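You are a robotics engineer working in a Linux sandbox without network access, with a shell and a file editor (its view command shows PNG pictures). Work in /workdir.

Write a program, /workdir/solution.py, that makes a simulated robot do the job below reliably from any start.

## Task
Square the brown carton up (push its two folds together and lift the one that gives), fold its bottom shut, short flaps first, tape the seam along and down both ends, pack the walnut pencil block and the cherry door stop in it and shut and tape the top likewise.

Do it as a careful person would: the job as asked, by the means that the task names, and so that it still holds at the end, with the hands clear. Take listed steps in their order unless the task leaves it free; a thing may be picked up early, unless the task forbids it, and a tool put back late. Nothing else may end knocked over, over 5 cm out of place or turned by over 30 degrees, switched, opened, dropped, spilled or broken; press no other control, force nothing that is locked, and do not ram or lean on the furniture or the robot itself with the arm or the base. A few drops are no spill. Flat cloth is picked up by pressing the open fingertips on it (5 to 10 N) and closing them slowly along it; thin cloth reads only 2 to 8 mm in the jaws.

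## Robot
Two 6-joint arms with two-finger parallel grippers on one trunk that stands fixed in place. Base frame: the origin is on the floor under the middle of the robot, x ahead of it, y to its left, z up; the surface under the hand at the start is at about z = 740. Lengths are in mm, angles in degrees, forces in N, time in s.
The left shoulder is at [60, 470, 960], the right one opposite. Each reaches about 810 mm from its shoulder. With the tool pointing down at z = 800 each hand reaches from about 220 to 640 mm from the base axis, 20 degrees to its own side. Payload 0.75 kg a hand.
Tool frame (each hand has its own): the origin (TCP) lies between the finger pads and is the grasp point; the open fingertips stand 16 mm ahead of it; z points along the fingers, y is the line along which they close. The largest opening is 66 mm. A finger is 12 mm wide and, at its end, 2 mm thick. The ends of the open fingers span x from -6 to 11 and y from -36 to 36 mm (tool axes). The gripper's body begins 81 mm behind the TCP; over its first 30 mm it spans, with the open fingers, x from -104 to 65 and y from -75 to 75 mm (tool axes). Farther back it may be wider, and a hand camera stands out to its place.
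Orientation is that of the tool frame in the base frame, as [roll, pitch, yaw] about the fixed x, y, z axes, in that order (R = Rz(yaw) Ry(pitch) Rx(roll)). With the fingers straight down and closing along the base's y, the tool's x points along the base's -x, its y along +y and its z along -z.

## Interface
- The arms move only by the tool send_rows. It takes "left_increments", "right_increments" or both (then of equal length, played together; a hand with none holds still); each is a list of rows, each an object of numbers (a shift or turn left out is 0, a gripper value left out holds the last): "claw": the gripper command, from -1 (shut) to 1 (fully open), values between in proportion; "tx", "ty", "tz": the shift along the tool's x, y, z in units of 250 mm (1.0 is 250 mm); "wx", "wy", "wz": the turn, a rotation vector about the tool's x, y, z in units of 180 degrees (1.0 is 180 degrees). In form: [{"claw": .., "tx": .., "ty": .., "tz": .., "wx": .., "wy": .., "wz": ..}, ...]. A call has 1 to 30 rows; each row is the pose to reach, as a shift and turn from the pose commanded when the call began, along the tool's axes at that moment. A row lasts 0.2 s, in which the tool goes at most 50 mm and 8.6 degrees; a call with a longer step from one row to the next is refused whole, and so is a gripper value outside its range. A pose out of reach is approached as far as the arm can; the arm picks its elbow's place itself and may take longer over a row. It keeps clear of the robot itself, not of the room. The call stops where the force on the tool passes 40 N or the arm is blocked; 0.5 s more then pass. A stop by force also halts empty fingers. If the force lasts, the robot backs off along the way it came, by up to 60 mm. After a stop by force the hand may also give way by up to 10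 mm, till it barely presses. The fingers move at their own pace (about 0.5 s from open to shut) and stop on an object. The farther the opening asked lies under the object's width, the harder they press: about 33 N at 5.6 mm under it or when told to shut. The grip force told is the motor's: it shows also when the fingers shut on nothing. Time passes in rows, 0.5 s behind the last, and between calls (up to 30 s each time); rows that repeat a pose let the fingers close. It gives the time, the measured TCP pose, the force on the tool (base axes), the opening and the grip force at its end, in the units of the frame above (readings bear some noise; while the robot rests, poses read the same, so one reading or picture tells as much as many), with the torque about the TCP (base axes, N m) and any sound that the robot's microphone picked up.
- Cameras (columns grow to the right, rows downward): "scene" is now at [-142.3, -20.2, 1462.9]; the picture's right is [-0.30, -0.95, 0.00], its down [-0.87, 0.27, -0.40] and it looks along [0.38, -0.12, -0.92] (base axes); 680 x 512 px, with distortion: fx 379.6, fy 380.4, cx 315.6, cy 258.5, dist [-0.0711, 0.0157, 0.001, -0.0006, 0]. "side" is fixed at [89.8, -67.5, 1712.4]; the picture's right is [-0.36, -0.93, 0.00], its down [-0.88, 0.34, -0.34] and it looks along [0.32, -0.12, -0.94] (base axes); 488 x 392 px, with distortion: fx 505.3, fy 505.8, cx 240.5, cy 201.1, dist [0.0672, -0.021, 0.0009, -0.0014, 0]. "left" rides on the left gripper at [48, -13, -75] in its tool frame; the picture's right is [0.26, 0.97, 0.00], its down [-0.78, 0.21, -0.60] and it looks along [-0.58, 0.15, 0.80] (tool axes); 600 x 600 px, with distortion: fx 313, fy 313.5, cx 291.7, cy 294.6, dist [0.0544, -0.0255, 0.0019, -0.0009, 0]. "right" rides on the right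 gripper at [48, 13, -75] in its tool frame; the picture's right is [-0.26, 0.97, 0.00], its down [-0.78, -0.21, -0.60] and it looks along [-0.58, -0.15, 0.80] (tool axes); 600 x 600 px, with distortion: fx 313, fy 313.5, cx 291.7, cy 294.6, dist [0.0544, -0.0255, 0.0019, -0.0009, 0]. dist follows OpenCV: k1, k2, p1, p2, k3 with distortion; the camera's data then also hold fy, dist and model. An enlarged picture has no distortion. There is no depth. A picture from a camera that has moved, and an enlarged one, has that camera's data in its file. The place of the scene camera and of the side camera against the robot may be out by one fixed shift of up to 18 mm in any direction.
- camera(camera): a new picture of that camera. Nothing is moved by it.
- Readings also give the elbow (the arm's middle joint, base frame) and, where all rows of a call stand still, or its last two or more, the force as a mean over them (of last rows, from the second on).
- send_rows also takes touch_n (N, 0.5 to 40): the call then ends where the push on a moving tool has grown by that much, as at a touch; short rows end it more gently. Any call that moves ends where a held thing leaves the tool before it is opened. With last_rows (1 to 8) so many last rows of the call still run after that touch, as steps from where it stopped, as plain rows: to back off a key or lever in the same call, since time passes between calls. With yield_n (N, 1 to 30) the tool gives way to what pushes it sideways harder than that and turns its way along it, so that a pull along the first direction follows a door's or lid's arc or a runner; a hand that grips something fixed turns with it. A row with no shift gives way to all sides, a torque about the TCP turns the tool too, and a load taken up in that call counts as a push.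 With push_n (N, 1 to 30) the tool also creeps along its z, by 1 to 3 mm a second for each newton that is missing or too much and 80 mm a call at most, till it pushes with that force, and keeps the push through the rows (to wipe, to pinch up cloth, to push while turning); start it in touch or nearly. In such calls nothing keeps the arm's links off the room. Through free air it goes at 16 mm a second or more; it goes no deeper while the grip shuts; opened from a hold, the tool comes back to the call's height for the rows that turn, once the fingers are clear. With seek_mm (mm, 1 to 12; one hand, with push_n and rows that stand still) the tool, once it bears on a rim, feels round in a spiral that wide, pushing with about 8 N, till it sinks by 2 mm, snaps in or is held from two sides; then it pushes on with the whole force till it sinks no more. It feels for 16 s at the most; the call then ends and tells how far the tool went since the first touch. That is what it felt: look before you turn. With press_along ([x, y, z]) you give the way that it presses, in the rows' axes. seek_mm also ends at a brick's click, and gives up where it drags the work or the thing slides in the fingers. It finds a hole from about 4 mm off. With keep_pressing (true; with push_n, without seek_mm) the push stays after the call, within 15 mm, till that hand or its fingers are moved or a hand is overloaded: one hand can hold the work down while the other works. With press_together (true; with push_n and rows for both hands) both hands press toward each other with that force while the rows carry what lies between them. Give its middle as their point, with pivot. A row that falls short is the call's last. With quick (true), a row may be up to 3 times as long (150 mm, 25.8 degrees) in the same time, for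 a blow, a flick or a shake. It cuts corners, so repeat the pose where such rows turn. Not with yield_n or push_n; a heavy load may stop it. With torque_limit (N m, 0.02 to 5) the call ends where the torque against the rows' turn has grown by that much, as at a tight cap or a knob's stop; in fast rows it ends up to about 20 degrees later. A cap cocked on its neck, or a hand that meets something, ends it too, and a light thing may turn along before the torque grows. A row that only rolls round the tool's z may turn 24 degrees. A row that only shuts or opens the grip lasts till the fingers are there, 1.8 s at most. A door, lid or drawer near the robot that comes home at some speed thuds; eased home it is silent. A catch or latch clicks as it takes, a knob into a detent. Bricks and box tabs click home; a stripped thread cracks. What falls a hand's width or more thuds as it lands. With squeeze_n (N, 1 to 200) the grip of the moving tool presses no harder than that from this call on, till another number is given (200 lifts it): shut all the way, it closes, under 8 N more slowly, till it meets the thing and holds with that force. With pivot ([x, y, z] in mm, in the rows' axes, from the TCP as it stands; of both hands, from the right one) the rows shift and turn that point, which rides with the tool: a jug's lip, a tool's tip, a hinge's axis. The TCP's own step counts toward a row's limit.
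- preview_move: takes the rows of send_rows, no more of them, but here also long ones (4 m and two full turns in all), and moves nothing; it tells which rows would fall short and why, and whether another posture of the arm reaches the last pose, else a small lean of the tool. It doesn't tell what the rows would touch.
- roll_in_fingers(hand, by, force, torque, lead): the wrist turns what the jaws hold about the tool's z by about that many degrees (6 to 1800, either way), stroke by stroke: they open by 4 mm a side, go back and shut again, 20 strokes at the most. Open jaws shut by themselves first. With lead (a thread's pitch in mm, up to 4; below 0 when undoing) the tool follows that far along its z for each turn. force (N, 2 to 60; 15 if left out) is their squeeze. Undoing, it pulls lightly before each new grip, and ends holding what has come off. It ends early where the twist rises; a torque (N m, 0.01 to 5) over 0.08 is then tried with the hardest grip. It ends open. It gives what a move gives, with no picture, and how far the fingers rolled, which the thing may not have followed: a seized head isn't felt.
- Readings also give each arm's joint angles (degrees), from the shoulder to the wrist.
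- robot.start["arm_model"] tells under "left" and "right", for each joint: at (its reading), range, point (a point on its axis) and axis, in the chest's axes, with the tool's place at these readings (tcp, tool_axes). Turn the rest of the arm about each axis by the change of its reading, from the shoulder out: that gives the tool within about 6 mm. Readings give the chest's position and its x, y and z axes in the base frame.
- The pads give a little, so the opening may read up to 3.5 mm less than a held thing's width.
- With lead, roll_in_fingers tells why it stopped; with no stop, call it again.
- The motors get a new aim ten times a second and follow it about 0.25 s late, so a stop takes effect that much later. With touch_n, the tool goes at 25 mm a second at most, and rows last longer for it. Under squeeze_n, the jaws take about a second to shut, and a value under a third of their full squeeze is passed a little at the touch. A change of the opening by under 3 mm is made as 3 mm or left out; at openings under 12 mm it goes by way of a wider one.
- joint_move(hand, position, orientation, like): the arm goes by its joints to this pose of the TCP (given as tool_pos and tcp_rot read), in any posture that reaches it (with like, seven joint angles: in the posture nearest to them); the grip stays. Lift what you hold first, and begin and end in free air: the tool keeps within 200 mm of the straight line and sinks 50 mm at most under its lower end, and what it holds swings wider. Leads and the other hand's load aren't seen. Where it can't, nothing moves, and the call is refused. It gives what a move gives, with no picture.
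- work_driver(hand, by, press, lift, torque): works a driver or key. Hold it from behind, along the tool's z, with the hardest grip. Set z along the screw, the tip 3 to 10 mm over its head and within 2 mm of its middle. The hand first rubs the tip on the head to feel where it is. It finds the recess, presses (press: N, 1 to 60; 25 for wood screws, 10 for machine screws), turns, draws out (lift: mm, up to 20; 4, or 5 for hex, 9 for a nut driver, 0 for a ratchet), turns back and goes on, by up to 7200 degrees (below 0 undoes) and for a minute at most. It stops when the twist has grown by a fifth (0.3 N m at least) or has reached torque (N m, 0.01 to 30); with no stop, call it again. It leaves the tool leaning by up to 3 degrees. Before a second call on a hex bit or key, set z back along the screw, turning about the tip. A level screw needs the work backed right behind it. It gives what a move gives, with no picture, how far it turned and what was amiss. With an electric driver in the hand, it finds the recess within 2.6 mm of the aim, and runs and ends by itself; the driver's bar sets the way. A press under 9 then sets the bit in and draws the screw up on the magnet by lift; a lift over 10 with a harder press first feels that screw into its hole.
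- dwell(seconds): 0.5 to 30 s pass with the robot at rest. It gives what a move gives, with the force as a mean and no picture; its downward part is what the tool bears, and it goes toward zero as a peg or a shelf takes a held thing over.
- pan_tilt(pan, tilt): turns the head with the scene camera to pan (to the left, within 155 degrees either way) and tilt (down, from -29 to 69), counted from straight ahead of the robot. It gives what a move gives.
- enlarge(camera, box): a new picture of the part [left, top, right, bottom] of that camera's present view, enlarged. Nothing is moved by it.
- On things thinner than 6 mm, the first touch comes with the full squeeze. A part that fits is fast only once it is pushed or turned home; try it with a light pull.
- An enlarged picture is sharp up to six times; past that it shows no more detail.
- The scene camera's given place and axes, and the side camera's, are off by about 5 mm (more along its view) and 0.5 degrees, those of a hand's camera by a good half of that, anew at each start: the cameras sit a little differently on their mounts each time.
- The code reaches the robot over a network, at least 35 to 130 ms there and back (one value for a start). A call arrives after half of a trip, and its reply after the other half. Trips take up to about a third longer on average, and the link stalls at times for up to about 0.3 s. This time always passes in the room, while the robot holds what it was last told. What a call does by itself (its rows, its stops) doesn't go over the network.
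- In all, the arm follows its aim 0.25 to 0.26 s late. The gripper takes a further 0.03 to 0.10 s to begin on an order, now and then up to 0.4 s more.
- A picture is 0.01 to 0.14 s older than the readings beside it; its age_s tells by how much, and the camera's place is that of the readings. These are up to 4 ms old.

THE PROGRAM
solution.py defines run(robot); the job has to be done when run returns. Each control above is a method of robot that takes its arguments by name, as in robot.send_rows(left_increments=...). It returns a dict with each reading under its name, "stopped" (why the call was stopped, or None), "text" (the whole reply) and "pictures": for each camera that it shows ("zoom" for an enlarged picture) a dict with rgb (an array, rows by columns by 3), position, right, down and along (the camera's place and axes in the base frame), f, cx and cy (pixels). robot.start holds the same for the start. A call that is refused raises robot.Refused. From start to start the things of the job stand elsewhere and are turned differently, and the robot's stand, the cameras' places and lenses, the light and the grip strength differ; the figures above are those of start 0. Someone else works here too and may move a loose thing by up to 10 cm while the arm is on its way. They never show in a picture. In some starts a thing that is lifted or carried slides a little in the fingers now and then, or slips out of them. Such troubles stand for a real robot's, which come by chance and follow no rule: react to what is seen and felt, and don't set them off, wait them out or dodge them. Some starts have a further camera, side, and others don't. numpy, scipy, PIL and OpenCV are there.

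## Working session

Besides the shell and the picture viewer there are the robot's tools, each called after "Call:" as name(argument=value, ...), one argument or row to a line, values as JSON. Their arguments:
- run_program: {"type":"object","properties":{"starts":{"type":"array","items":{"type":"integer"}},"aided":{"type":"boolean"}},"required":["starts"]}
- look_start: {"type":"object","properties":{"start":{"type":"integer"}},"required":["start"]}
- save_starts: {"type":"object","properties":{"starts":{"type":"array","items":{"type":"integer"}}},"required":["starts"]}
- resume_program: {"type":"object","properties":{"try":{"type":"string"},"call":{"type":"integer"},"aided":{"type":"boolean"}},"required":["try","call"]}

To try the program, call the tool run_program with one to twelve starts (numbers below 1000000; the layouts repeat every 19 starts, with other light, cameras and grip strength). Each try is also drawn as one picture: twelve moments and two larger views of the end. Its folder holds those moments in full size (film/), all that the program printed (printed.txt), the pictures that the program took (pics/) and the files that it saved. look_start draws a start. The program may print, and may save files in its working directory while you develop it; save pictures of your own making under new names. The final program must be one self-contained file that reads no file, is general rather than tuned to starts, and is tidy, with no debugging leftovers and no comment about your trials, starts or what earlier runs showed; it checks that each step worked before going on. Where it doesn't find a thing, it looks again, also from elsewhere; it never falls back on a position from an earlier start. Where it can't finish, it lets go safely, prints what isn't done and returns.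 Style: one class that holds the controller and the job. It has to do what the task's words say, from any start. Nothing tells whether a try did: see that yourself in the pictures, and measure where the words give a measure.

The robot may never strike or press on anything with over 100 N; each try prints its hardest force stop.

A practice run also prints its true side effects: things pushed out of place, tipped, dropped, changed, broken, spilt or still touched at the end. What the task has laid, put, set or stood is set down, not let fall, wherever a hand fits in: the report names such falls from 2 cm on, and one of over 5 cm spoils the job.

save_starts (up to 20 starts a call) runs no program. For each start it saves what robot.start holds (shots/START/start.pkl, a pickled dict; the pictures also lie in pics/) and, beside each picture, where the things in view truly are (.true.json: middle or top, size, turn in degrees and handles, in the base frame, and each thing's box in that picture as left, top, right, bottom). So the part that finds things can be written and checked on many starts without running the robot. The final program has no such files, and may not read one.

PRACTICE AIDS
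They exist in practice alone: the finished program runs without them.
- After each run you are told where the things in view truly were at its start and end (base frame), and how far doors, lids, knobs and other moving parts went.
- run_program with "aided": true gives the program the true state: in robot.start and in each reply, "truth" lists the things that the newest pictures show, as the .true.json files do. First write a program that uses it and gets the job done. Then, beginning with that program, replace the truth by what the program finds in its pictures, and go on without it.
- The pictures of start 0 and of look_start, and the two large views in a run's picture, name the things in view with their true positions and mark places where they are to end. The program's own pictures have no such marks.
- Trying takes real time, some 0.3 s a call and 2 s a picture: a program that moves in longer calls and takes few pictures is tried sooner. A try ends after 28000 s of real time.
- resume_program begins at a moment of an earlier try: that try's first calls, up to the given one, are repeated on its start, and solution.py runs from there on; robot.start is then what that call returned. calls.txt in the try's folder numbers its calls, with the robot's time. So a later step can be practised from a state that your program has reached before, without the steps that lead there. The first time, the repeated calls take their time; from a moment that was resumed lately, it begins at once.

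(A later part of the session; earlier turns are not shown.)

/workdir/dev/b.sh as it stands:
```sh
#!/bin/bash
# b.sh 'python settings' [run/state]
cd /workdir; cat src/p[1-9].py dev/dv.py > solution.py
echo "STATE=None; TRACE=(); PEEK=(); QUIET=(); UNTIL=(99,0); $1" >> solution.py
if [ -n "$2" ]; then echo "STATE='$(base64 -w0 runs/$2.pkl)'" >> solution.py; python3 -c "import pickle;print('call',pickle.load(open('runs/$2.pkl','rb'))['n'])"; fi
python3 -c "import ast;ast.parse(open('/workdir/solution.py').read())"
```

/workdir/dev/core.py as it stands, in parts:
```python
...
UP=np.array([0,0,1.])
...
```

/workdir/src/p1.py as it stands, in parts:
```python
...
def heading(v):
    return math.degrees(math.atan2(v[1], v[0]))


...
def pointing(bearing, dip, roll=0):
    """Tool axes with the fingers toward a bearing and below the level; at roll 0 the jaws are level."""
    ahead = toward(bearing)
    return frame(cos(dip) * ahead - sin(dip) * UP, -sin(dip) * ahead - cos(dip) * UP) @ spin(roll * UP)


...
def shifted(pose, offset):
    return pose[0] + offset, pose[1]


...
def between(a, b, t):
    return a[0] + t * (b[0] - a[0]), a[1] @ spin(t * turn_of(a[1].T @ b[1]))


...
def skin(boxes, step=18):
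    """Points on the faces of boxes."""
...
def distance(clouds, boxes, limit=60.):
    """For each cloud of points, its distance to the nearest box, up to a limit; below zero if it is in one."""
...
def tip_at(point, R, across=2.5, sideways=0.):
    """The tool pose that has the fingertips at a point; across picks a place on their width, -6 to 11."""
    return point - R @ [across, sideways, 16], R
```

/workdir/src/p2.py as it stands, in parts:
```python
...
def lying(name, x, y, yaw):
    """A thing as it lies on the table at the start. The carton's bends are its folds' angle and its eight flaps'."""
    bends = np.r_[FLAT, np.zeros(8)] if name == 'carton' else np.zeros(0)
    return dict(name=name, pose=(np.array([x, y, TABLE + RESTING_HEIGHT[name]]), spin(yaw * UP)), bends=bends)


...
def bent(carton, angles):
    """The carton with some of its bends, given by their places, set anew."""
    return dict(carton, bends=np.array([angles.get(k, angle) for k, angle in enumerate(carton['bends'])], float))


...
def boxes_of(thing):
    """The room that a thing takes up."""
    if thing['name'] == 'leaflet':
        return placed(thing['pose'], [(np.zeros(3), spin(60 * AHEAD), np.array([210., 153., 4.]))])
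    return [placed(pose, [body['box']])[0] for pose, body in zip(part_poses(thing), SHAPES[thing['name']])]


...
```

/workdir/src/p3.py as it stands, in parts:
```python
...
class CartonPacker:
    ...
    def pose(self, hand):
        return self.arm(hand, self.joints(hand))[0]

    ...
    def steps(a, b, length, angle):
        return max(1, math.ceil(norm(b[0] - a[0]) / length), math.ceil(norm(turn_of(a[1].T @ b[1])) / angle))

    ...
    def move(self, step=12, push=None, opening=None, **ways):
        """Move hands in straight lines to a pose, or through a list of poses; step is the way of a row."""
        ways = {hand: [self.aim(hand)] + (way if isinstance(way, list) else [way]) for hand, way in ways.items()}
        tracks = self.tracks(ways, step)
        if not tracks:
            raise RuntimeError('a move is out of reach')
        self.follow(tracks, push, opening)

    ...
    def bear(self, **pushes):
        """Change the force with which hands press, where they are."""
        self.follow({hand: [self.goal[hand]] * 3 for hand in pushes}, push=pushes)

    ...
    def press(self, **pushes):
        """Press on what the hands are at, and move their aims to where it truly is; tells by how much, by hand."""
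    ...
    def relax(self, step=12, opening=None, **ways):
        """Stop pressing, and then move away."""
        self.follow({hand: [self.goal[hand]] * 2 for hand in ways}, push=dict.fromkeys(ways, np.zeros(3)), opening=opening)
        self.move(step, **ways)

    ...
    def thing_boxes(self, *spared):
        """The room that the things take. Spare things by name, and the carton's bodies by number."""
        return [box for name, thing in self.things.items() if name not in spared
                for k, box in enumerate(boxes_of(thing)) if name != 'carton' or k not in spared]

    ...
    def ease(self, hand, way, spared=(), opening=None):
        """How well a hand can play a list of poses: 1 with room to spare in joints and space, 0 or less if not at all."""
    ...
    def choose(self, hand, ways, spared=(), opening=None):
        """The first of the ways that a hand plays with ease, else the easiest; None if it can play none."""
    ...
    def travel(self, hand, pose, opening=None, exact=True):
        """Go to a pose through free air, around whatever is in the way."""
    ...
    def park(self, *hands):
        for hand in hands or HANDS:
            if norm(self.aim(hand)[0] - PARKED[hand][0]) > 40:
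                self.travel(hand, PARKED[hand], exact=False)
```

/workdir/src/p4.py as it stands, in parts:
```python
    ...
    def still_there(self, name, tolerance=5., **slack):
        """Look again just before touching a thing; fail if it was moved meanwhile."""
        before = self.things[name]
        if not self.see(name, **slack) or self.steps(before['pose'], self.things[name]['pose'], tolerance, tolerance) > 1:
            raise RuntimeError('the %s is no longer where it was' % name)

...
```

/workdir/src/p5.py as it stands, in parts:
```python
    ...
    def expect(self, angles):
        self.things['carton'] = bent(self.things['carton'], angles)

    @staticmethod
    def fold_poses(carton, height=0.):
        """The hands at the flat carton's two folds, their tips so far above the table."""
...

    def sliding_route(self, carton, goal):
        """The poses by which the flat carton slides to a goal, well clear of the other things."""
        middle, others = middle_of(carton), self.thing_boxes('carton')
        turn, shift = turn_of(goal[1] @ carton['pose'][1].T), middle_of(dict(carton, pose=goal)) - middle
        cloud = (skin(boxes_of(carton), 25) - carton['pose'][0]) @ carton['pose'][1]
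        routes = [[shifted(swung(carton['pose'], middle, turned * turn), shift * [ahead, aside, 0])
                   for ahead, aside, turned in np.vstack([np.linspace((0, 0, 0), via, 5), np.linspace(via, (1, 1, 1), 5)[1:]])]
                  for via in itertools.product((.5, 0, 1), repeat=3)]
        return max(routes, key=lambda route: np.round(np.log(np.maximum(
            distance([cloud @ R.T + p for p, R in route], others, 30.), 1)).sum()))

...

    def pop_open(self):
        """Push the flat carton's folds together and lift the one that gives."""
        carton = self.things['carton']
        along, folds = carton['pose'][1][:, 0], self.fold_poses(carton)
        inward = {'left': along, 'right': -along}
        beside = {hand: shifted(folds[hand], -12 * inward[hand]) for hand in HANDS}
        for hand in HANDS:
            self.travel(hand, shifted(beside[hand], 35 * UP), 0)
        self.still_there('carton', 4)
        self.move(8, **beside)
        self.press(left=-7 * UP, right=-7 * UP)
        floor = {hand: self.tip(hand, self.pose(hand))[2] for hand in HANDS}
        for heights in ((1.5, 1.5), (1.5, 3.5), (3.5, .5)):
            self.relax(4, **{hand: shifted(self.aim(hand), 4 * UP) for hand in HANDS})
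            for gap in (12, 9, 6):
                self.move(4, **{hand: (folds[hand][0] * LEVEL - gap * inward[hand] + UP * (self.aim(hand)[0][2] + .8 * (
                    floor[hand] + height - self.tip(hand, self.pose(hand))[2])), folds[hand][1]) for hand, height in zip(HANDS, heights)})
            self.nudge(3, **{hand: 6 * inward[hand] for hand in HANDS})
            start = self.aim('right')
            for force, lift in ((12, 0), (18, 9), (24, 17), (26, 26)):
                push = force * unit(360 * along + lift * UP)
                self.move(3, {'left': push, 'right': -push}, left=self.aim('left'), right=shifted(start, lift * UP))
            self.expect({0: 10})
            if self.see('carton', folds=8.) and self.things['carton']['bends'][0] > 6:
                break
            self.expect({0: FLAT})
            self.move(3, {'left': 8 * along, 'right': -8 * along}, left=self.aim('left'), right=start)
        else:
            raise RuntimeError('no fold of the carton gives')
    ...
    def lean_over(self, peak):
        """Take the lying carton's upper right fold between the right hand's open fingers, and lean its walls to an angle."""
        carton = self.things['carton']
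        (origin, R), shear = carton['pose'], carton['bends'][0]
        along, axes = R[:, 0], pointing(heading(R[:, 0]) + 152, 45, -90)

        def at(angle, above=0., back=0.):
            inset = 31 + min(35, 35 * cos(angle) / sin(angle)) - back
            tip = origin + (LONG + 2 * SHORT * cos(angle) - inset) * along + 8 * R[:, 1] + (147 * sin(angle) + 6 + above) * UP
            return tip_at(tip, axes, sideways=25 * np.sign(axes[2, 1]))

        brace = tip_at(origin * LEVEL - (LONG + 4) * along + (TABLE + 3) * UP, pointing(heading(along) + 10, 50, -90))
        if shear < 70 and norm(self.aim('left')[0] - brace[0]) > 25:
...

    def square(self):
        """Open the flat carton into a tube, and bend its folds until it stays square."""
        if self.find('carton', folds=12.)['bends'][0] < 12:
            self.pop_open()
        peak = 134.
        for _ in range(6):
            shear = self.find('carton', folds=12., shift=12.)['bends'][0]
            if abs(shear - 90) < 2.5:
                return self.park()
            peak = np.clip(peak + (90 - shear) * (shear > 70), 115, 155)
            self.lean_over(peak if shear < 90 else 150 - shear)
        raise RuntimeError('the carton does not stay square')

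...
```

```bash
cd /workdir; python3 - <<'E'
p=open('src/p5.py').read()
a=p.index("    @staticmethod\n    def fold_poses"); b=p.index("    def sliding_route")
p=p[:a]+'''    def fold_way(self, hand, carton):
        """A hand's poses above, beside and at its fold of the flat carton, with its tips on the table."""
        along, floor = carton['pose'][1][:, 0], carton['pose'][0] * LEVEL + TABLE * UP
        if hand == 'left':
            out = -along
            poses = [tip_at(floor - (LONG + 3) * along, pointing(heading(along) + skew, 52, roll))
                     for skew in (10, -10, 28, -28, 42) for roll in (-90, 90)]
        else:
            out = along
            poses = [tip_at(floor + (LONG + 2 * SHORT + 3 + 17 * sin(dip) * .65) * along, pointing(heading(along) + 160, dip), 11)
                     for dip in (56, 66)]
        return self.choose(hand, ([shifted(pose, 12 * out + 35 * UP), shifted(pose, 12 * out), pose] for pose in poses),
                           ('carton', 'table', 'arm'), 0)

    def squaring_place(self):
        """The pose of the flat carton that leaves the most room for the hands, and for leaning it over."""
        best, chosen = 0., None
        for x, y in sorted(itertools.product((370, 395, 420), range(-235, 0, 15)), key=lambda at: math.dist(at, (395, -100))):
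            flat = lying('carton', x, y, -90)
            merit = distance([skin(boxes_of(bent(flat, {0: shear}))) for shear in (FLAT, 145)], self.thing_boxes('carton')).min() / 25
            for hand in HANDS:
                way = merit > best + .1 and self.fold_way(hand, flat)
                merit = min(merit, self.ease(hand, way, ('carton', 'table', 'arm'), 0)) if way else 0.
            if merit > best + .1:
                best, chosen = merit, flat['pose']
        if not chosen:
            raise RuntimeError('there is no room to square the carton')
        return chosen

'''+p[b:]
a=p.index("    def pop_open"); b=p.index("            start = self.aim('right')")
p=p[:a]+'''    def pop_open(self):
        """Push the flat carton's folds together and lift the one that gives."""
        along, ways = self.things['carton']['pose'][1][:, 0], {hand: self.fold_way(hand, self.things['carton']) for hand in HANDS}
        if not all(ways.values()):
            raise RuntimeError('the folds are out of reach')
        for hand in HANDS:
            self.travel(hand, ways[hand][0], 0)
        self.still_there('carton', 4)
        self.move(8, **{hand: ways[hand][1] for hand in HANDS})
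        self.press(left=-7 * UP, right=-7 * UP)
        floor = {hand: self.tip(hand, self.pose(hand))[2] for hand in HANDS}

        def skimming(hand, height, share):
            place, R = between(*ways[hand][1:], share)
            return place * LEVEL + (self.aim(hand)[0][2] + .8 * (floor[hand] + height - self.tip(hand, self.pose(hand))[2])) * UP, R

        for heights in ((1.5, 1.5), (1.5, 3.5), (3.5, .5)):
            self.relax(4, **{hand: shifted(self.aim(hand), 4 * UP) for hand in HANDS})
            for share in (0, .2, .4, 1):
                self.move(4, **{hand: skimming(hand, height, share) for hand, height in zip(HANDS, heights)})
'''+p[b:]
a=p.index("        along, axes = R[:, 0], pointing"); b=p.index("    def square(self)")
p=p[:a]+'''        along, braced = R[:, 0], shear < 70

        def at(angle, above=0., back=0., axes=None):
            axes = way[0][1] if axes is None else axes
            inset = 31 + min(35, 35 * cos(angle) / sin(angle)) - back
            tip = origin + (LONG + 2 * SHORT * cos(angle) - inset) * along + (147 * sin(angle) + 6 + above) * UP
            return tip_at(tip, axes, sideways=25 * np.sign(axes[2, 1]))

        way = self.choose('right', ([at(shear, 45, 50, axes)] + [at(angle, 0, 0, axes) for angle in np.linspace(shear, peak, 5)]
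                                    for skew in (170, 155, 185) for roll in (-90, 90)
                                    for axes in [pointing(heading(along) + skew, 45, roll)]), ('carton', 'arm'), 50)
        brace = braced and self.fold_way('left', carton)
        if not way or brace is None:
            raise RuntimeError('the walls are out of reach')
        if braced and self.steps(self.aim('left'), brace[2], 12, 60) > 1:
            self.travel('left', brace[0], 0)
            self.move(6, left=[shifted(pose, 3 * UP) for pose in brace[1:]])
        self.travel('right', way[0], 50)
        self.still_there('carton')
        self.move(10, right=[at(shear, 8, 50), at(shear, 8, 8)])
        if braced:
            self.move(8, right=[at(angle, 6) for angle in np.linspace(shear, 88, 7)[1:]])
        self.move(5, right=at(88 if braced else shear))
        self.bear(right=-12 * UP)
        self.expect({0: 90})
        if braced:
            self.relax(20, left=[shifted(self.aim('left'), up * UP - out * along) for out, up in ((12, 10), (50, 110))])
            self.park('left')
        self.move(8, {'right': -6 * UP}, right=[at(angle) for angle in np.linspace(90, peak, 7)[1:]])
        self.move(8, {'right': 0 * UP}, right=[at(angle, up, up) for angle, up in zip(np.linspace(peak, 90, 5), (0, 4, 8, 12, 20))])
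        self.move(15, right=at(90, 60, 60))

'''+p[b:]
open('src/p5.py','w').write(p)
E
python3 dev/dr.py 'range(19)'
```

```text
0 3s rows 783 [395,-265] [395,-150]
1 3s rows 967 [395,-295] [395,-170]
2 3s rows 788 [370,-85] [395,-150]
3 3s rows 866 [395,-235] [395,-150]
4 2s rows 844 [370,-280] [385,-160]
5 2s rows 840 [395,-175] [395,-150]
6 2s rows 962 [370,-310] [395,-160]
7 2s rows 858 [370,-175] [395,-150]
8 3s rows 856 [420,-175] [395,-150]
9 2s rows 846 [395,-175] [395,-150]
10 3s rows 848 [370,-235] [395,-150]
11 2s rows 848 [395,-175] [395,-150]
12 3s rows 864 [370,-250] [395,-150]
13 2s rows 824 [395,-145] [395,-150]
14 2s rows 830 [370,-145] [375,-150]
15 2s rows 863 [395,-175] [395,-150]
16 3s rows 790 [370,-265] [395,-150]
17 3s rows 863 [395,-175] [395,-150]
18 3s rows 676 [400,-240] [395,-150]
drag:20 l joint 1 [(3, 4)]
drag:21 l joint 1 [(3, 4)]
drag:22 l joint 1 [(4, 4)]
drag:22 l pitch 1 [(5, 4)]
drag:24 l joint 1 [(5, 4)]
drag:24 l pitch 1 [(5, 4)]
lean_over:34 r joint 2 [(4, 13), (4, 14)]
```

```bash
cd /workdir; dev/b.sh "TRACE=('bring_near','square','stand_up'); PEEK=('lean_over','stand_up')"
```

```text
(no output)
```

Call:
run_program(
  starts=[10],
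  aided=true,
)

```text
start 10: the program ran to its end; ended at 355 s after 162 calls; force stops 0; side effects: order right is still touched; order left is still touched; picture: runs/060_start10/film.png
truly, at the start (base frame, mm): brown carton middle [396.0, -148.0, 742.0], turned -96.0 degrees; walnut pencil block middle [483.0, 112.0, 759.0], turned 60.0 degrees; brown carton inside top [351.0, -143.0, 818.0], turned -96.0 degrees; cherry door stop middle [347.0, 109.0, 757.0], turned 14.0 degrees; brown carton back wall middle [381.0, -297.0, 751.0], turned to 178.0 degrees (shut 90.0, open 0.0); brown carton left wall middle [399.0, -118.0, 748.0], turned to 2.0 degrees (shut 90.0, open 0.0); brown carton left bottom flap middle [314.0, -109.0, 748.0], turned to 0.0 degrees (shut 90.0, open 0.0); brown carton back bottom flap middle [293.0, -288.0, 751.0], turned to 0.0 degrees (shut 90.0, open 0.0); brown carton front bottom flap middle [307.0, -139.0, 742.0], turned to 0.0 degrees (shut 90.0, open 0.0); brown carton back top flap middle [469.0, -306.0, 751.0], turned to 0.0 degrees (shut 90.0, open 0.0); brown carton left top flap middle [483.0, -126.0, 748.0], turned to 0.0 degrees (shut 90.0, open 0.0); brown carton front top flap middle [484.0, -156.0, 742.0], turned to 0.0 degrees (shut 90.0, open 0.0); carton leaflet middle [714.0, -190.0, 873.0], turned -99.0 degrees; red tape gun middle [428.0, -499.0, 769.0], turned -1.0 degrees; blue buffing cloth middle [601.0, 355.0, 758.0], its own corners [[492.0, 326.0, 741.0], [600.0, 352.0, 741.0], [721.0, 422.0, 741.0], [624.0, 291.0, 741.0]], 26% lying open
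truly, at the end (base frame, mm): brown carton middle [372.0, -108.0, 766.0], turned -93.0 degrees; walnut pencil block middle [486.0, 113.0, 759.0], turned 62.0 degrees; brown carton inside top [329.0, -88.0, 841.0], turned -93.0 degrees; cherry door stop middle [347.0, 109.0, 757.0], turned 14.0 degrees; brown carton right wall middle [363.0, -266.0, 841.0], turned to 29.8 degrees (shut 90.0, open 0.0); brown carton back wall middle [366.0, -217.0, 872.0], turned to 150.2 degrees (shut 90.0, open 0.0); brown carton left wall middle [376.0, -59.0, 796.0], turned to 29.8 degrees (shut 90.0, open 0.0); brown carton right bottom flap middle [278.0, -261.0, 842.0], turned to -0.0 degrees (shut 90.0, open 0.0); brown carton back bottom flap middle [278.0, -211.0, 872.0], turned to 0.0 degrees (shut 90.0, open 0.0); brown carton back top flap middle [455.0, -223.0, 871.0], turned to 0.0 degrees (shut 90.0, open 0.0); brown carton left top flap middle [460.0, -65.0, 796.0], turned to 0.0 degrees (shut 90.0, open 0.0); brown carton left bottom flap middle [291.0, -54.0, 797.0], turned to 0.0 degrees (shut 90.0, open 0.0); brown carton front top flap middle [461.0, -114.0, 765.0], turned to 0.2 degrees (shut 90.0, open 0.0); brown carton front bottom flap middle [284.0, -103.0, 767.0], turned to 0.3 degrees (shut 90.0, open 0.0); red tape gun middle [428.0, -499.0, 769.0], turned -1.0 degrees; carton leaflet middle [714.0, -190.0, 873.0], turned -99.0 degrees
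truly, parts that move: brown carton back wall turns from 90 (shut) to 0 (open) degrees: 178 at the start, 114.1 to 178 on the way, 150.2 at the end; brown carton left wall turns from 90 (shut) to 0 (open) degrees: 2 at the start, 2 to 65.9 on the way, 29.8 at the end; brown carton left bottom flap turns from 90 (shut) to 0 (open) degrees: 0 at the start, 0 to 0 on the way, 0 at the end; brown carton back bottom flap turns from 90 (shut) to 0 (open) degrees: 0 at the start, 0 to 0 on the way, 0 at the end; brown carton front bottom flap turns from 90 (shut) to 0 (open) degrees: 0 at the start, 0 to 0.3 on the way, 0.3 at the end; brown carton back top flap turns from 90 (shut) to 0 (open) degrees: 0 at the start, 0 to 0 on the way, 0 at the end; brown carton left top flap turns from 90 (shut) to 0 (open) degrees: 0 at the start, 0 to 0 on the way, 0 at the end; brown carton front top flap turns from 90 (shut) to 0 (open) degrees: 0 at the start, 0 to 0.2 on the way, 0.2 at the end
2,0] F[1,0,0] w0 
    129 pop_open:19 L[390,-49,741] o[2,1,0] F[-2,4,1] w0 R[375,-413,744] o[-1,1,-1] F[1,-2,0] w0 
    130 pop_open:23 L[394,-49,743] o[6,0,2] F[0,14,1] w0 R[375,-413,744] o[-1,1,-1] F[0,-11,-2] w0 
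    131 pop_open:23 L[396,-49,743] o[8,0,2] F[0,21,1] w0 R[375,-412,756] o[0,2,2] F[0,-17,-3] w0 
    132 pop_open:23 L[399,-50,745] o[11,0,4] F[0,28,2] w0 R[376,-413,764] o[0,1,2] F[1,-23,-1] w0 
    133 pop_open:23 L[401,-51,747] o[13,-2,6] F[1,25,2] w0 R[374,-412,773] o[-2,2,2] F[0,-23,0] w0 
  134 see carton 0.79 at [386,-232,761] yaw -94 bends [14,0,0,0,0,0,0,0,0] true [14,0,0,0,0,0,0,0,?] err [12,-1,-3] [12,-1,0]
    135 pop_open:36 L[400,-52,746] o[12,-3,5] F[1,13,0] w0 R[381,-400,810] o[4,0,5] F[-2,-13,0] w0 
    136 pop_open:36 L[397,-52,745] o[9,-3,4] F[1,7,-1] w0 R[381,-382,838] o[4,0,4] F[1,-6,0] w0 
    137 pop_open:36 L[394,-52,743] o[6,-3,2] F[1,4,0] w0 R[382,-358,863] o[3,-1,3] F[0,-4,0] w0 
    138 pop_open:36 L[391,-52,742] o[3,-3,1] F[1,3,1] w0 R[382,-328,881] o[3,-3,2] F[1,-2,-2] w0 
    139 pop_open:37 L[392,-50,741] o[4,-1,0] F[0,0,0] w0 
    140 pop_open:38 R[382,-328,881] o[3,-3,2] F[1,-1,-1] w0 
    141 pop_open:38 R[374,-430,867] o[0,-2,-1] F[0,0,-2] w0 
  142 see carton 0.83 at [382,-226,774] yaw -92 bends [24,0,0,0,0,0,0,0,0] true [24,0,0,0,0,0,0,0,?] err [11,-1,0] [12,0,-1]
    145 lean_over:20 L[393,-51,743] o[2,-1,0] F[-4,4,2] w0 [24,0,0,0,0,0,0,0,?]
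  150 see carton 0.83 at [382,-226,774] yaw -92 bends [24,0,0,0,0,0,0,0,0] true [24,0,0,0,0,0,0,0,?] err [11,0,0] [11,1,-1]
    152 lean_over:23 R[373,-360,801] o[2,-2,1] F[3,-2,-2] w50 [25,0,0,0,0,0,0,0,?]
    154 lean_over:25 R[390,-275,888] o[15,-22,3] F[-4,-14,6] w55 [45,0,0,0,0,0,0,0,?]
    156 lean_over:26 R[392,-273,885] o[17,-21,6] F[-2,-17,12] w56 [48,0,0,0,0,0,0,0,?]
    158 lean_over:27 R[390,-280,877] o[15,-27,-2] F[-1,-19,14] w55 [44,0,0,0,0,0,0,0,?]
    160 lean_over:30 L[413,-35,740] o[22,15,-3] F[0,13,7] w0 [44,0,0,0,0,0,0,0,?]
STOP 161 stopped in row 5 (right hand): the held thing left the tool; the commanded pose is now the measured one
    ~~~~~~~~~~~^^^^^^^^^^^^^^^^^^^^^^^
  File "solution.py", line 1265, in follow
    super().follow(tracks,push,opening)
    ~~~~~~~~~~~~~~^^^^^^^^^^^^^^^^^^^^^
  File "solution.py", line 679, in follow
    raise RuntimeError('a move was stopped: ' + stopped)
RuntimeError: a move was stopped: stopped in row 5 (right hand): the held thing left the tool; the commanded pose is now the measured one

[30,0,0,0,0,0,0,0,?]
```

```bash
cd /workdir; head -c 5200 runs/060_start10/printed.txt | cut -c1-200; cd runs/060_start10; python3 /workdir/dev/mont.py 3 640 v0134s.jpg v0150s.jpg p0152.jpg p0154.jpg p0158.jpg fail.jpg; cat /workdir/dev/mont.py
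```

```text
== 0_0 survey call 0 t 0 cpu 1
  7 see leaflet 0.67 at [705,-188,873] yaw -99
  9 see carton 0.79 at [400,-226,746] yaw -95 bends [2,0,0,0,0,0,0,0,0] true [?,?,0,?,0,?,0,?,?] err [13,-4,-1]
  11 see tape gun 0.65 at [442,-502,766] yaw 0 err [14,-3,-3] 1 tilt 0/0
  13 see pencil block 0.96 at [492,110,759] yaw 60 err [9,-2,0] 0 tilt 0/0
  15 see door stop 0.90 at [356,106,757] yaw 14 err [9,-3,0] 0 tilt 0/0
== 1_0 calibrate call 15 t 15 cpu 4
  16 see carton 0.79 at [400,-226,746] yaw -95 bends [2,0,0,0,0,0,0,0,0] true [?,?,0,?,0,?,0,?,?] err [13,-4,-1]
  29 see carton 0.79 at [400,-226,746] yaw -95 bends [2,0,0,0,0,0,0,0,0] true [?,?,0,?,0,?,0,?,?] err [13,-4,-1]
  43 see carton 0.79 at [400,-226,746] yaw -95 bends [2,0,0,0,0,0,0,0,0] true [?,?,0,?,0,?,0,?,?] err [13,-4,-1]
  cal [-0.1  0.  -0.3  0.2 -2.   3.5  1.8 -0.7 -1.2 -1.8  2.6  1.3 -0.   0.  -0.1] [ 1.1 -0.  -0.4 -2.3 -3.4 -0.5 -1.3 -0.8 -1.1  1.2  1.7  1.4 -0.3  0.2 -0. ] [-1.5  4.9 -2.7 -0.2 -0.1 -0.1]
   at [399,-224,746] yaw -95 bends [2,0,0,0,0,0,0,0,0] true [?,?,0,?,0,?,0,?,?] err [11,-2,-1]
== 2_0 bring_near call 43 t 94 cpu 7
  44 see leaflet 0.68 at [703,-186,872] yaw -99
  45 see carton 0.81 at [399,-224,746] yaw -95 bends [2,0,0,0,0,0,0,0,0] true [?,?,0,?,0,?,0,?,?] err [11,-1,-1]
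  46 see tape gun 0.65 at [441,-500,766] yaw 0 err [13,-1,-3] 1 tilt 0/0
  47 see pencil block 0.95 at [491,112,759] yaw 60 err [8,0,0] 0 tilt 0/0
  48 see door stop 0.90 at [355,108,757] yaw 14 err [8,-1,0] 0 tilt 0/0
  49 see carton 0.80 at [399,-224,746] yaw -95 bends [2,0,0,0,0,0,0,0,0] true [?,?,0,?,0,?,0,?,?] err [11,-1,-1]
  57 see carton 0.80 at [399,-224,746] yaw -95 bends [2,0,0,0,0,0,0,0,0] true [2,0,0,0,0,0,0,0,?] err [11,-1,0] [10,-1,0]
    58 drag:20 L[414,-96,755] o[-1,2,-1] F[-3,3,3] w0 R[396,-295,757] o[1,-1,2] F[-2,-1,6] w0 
    59 drag:21 L[414,-97,753] o[-1,2,-2] F[2,-3,10] w0 R[396,-295,758] o[1,0,2] F[0,0,17] w0 
    60 drag:21 L[414,-97,753] o[-1,2,0] F[-1,2,14] w0 R[394,-296,757] o[-1,-2,0] F[4,3,1] w0 
    61 drag:22 L[396,-94,753] o[22,15,0] F[1,6,11] w0 R[372,-305,758] o[-1,1,0] F[5,3,2] w0 
    62 drag:24 L[379,-107,753] o[6,2,0] F[-3,5,1] w0 R[373,-305,759] o[0,1,1] F[2,0,-2] w0 
    63 drag:24 L[377,-109,801] o[4,0,1] F[2,-2,-3] w0 R[374,-306,801] o[1,0,0] F[0,0,-2] w0 
  67 see carton 0.80 at [381,-231,746] yaw -92 bends [2,0,0,0,0,0,0,0,0] true [2,0,0,0,0,0,0,0,?] err [11,-1,-1] [10,-1,0]
== 3_0 calibrate call 67 t 140 cpu 9
  68 see carton 0.79 at [381,-231,746] yaw -92 bends [2,0,0,0,0,0,0,0,0] true [?,?,0,?,0,?,0,?,?] err [11,-1,-1]
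  90 see carton 0.80 at [381,-231,746] yaw -92 bends [2,0,0,0,0,0,0,0,0] true [?,?,0,?,0,?,0,?,?] err [11,-1,-1]
  114 see carton 0.79 at [381,-231,746] yaw -92 bends [2,0,0,0,0,0,0,0,0] true [?,?,0,?,0,?,0,?,?] err [11,-1,-1] [12,-1,0]
  cal [-0.1  0.2 -0.6  0.1 -1.8  3.4  1.1 -0.7 -1.3 -1.3  3.   0.4  0.  -0.  -0.1] [ 1.2  0.1 -0.3 -2.  -3.6 -0.6 -0.8 -1.6 -1.   1.   1.8  1.1 -0.2  0.2 -0. ] [-0.9  7.  -2.9 -0.2 -0.1 -0.2]
   at [381,-230,746] yaw -92 bends [2,0,0,0,0,0,0,0,0] true [?,?,0,?,0,?,0,?,?] err [12,0,-1] [12,0,0]
== 4_0 square call 114 t 271 cpu 16
  115 see carton 0.80 at [381,-230,746] yaw -92 bends [2,0,0,0,0,0,0,0,0] true [?,?,0,?,0,?,0,?,?] err [11,0,-1] [12,0,0]
  121 see carton 0.83 at [381,-231,746] yaw -92 bends [2,0,0,0,0,0,0,0,0] true [2,0,0,0,0,0,0,0,?] err [10,-1,0] [12,-1,0]
    122 pop_open:8 L[389,-39,742] o[0,-2,2] F[-1,2,2] w0 R[374,-425,743] o[0,1,-1] F[0,0,1] w0 
    123 pop_open:9 L[389,-39,740] o[0,-1,0] F[1,0,6] w0 R[376,-426,743] o[1,0,0] F[1,1,8] w0 
    124 pop_open:17 L[390,-40,741] o[1,-2,1] F[-1,0,0] w0 R[376,-426,743] o[1,0,0] F[0,0,1] w0 
    125 pop_open:17 L[390,-40,746] o[1,-3,2] F[2,-3,-3] w0 R[376,-426,749] o[2,0,1] F[2,-1,-4] w0 
    126 pop_open:19 L[390,-40,743] o[2,-2,2] F[-1,2,1] w0 R[375,-425,745] o[0,1,0] F[-2,1,1] w0 
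    127 pop_open:19 L[390,-39,741] o[1,0,1] F[-1,3,2] w0 R[375,-422,744] o[0,1,0] F[0,0,1] w0 
    128 pop_open:19 L[391,-41,740] o[2,1,0] F[-2,4,2] w0 R[375,-420,745] o[0,2,0] F[1,0,0] w0 
    129 pop_open:19 L[390,-49,741] o[2,1,0] F[-2,4,1] w0 R[375,-413,744] o[-1,1,-1] F[1,-2,0] w0 
    130 pop_open:23 L[394,-49,743] o[6,0,2] F[0,14,1] w0 R[375,-413,744] o[-1,1,-1] F[0,-11,-2] w0 
    131 pop_open:23 L[396,-49,743] o[8,0,2] F[0,21,1] w0 R[375,-412,756] o[0,2,2] F[0,-17,-3] w0 
    132 pop_open:23 L[399,-50,745] o[11,0,4] F[0,28,2] w0 R[376,-413,764] o[0,1,2] F[1,-23,-1] w0 
    133 pop_open:23 L[401,-51,747] o[13,-2,6] F[1,25,2] w0 R[374,-412,773] o[-2,2,2] F[0,-23,0] w0 
  134 see carton 0.79 at [386,-232,761] yaw -94 bends [14,0,0,0,0,0,0,0,0] true [14,0,0,0,0,0,0,0,?] err [12,-1,-3] [12,-1,0]
    135 pop_open:36 L[400,-52,746] o[12,-3,5] F[1,13,0] w0 R[381,-400,810] o[4,0,5] F[-2,-13,0] w0 
    136 pop_open:36 L[397,-52,745] o[9,-3,4] F[1,7,-1] w0 R[381,-382,838] o[4,0,4] F[1,-6,0] w0 
    137 pop_open:36 L[394,-52,743] o[6,-3,2] F[1,4,0] w0 R[382,-358,863] o[3,-1,3] F[0,-4,0] w0 
    138 pop_open:36 L[391,-52,742] o[3,-3,1] F[1,3,1] w0 R[382,-328,881] o[3,-3,2] F[1,-2,-2] w0 
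    139 pop_open:37 L[392,-50,741] o[4,-1,0] F[0,0,0] w0 
    140 pop_open:38 R[382,-328,881] o[3,-3,2] F[1,-1,-1] w0 
    141 pop_open:38 R[374
import sys
from PIL import Image, ImageDraw
def mont(files,out='/tmp/m.png',cols=3,w=660):
    ims=[Image.open(f).convert('RGB') for f in files]
    ims=[i.resize((w,int(i.height*w/i.width)),Image.LANCZOS) for i in ims]
    h=max(i.height for i in ims); rows=(len(ims)+cols-1)//cols
    W=Image.new('RGB',(w*min(cols,len(ims)),h*rows))
    for k,i in enumerate(ims):
        ImageDraw.Draw(i).text((4,4),files[k].split('/')[-1],fill=(255,255,0))
        W.paste(i,((k%cols)*w,(k//cols)*h))
    W.save(out)
if __name__=='__main__':
    mont(sys.argv[3:],cols=int(sys.argv[1]),w=int(sys.argv[2]))
```

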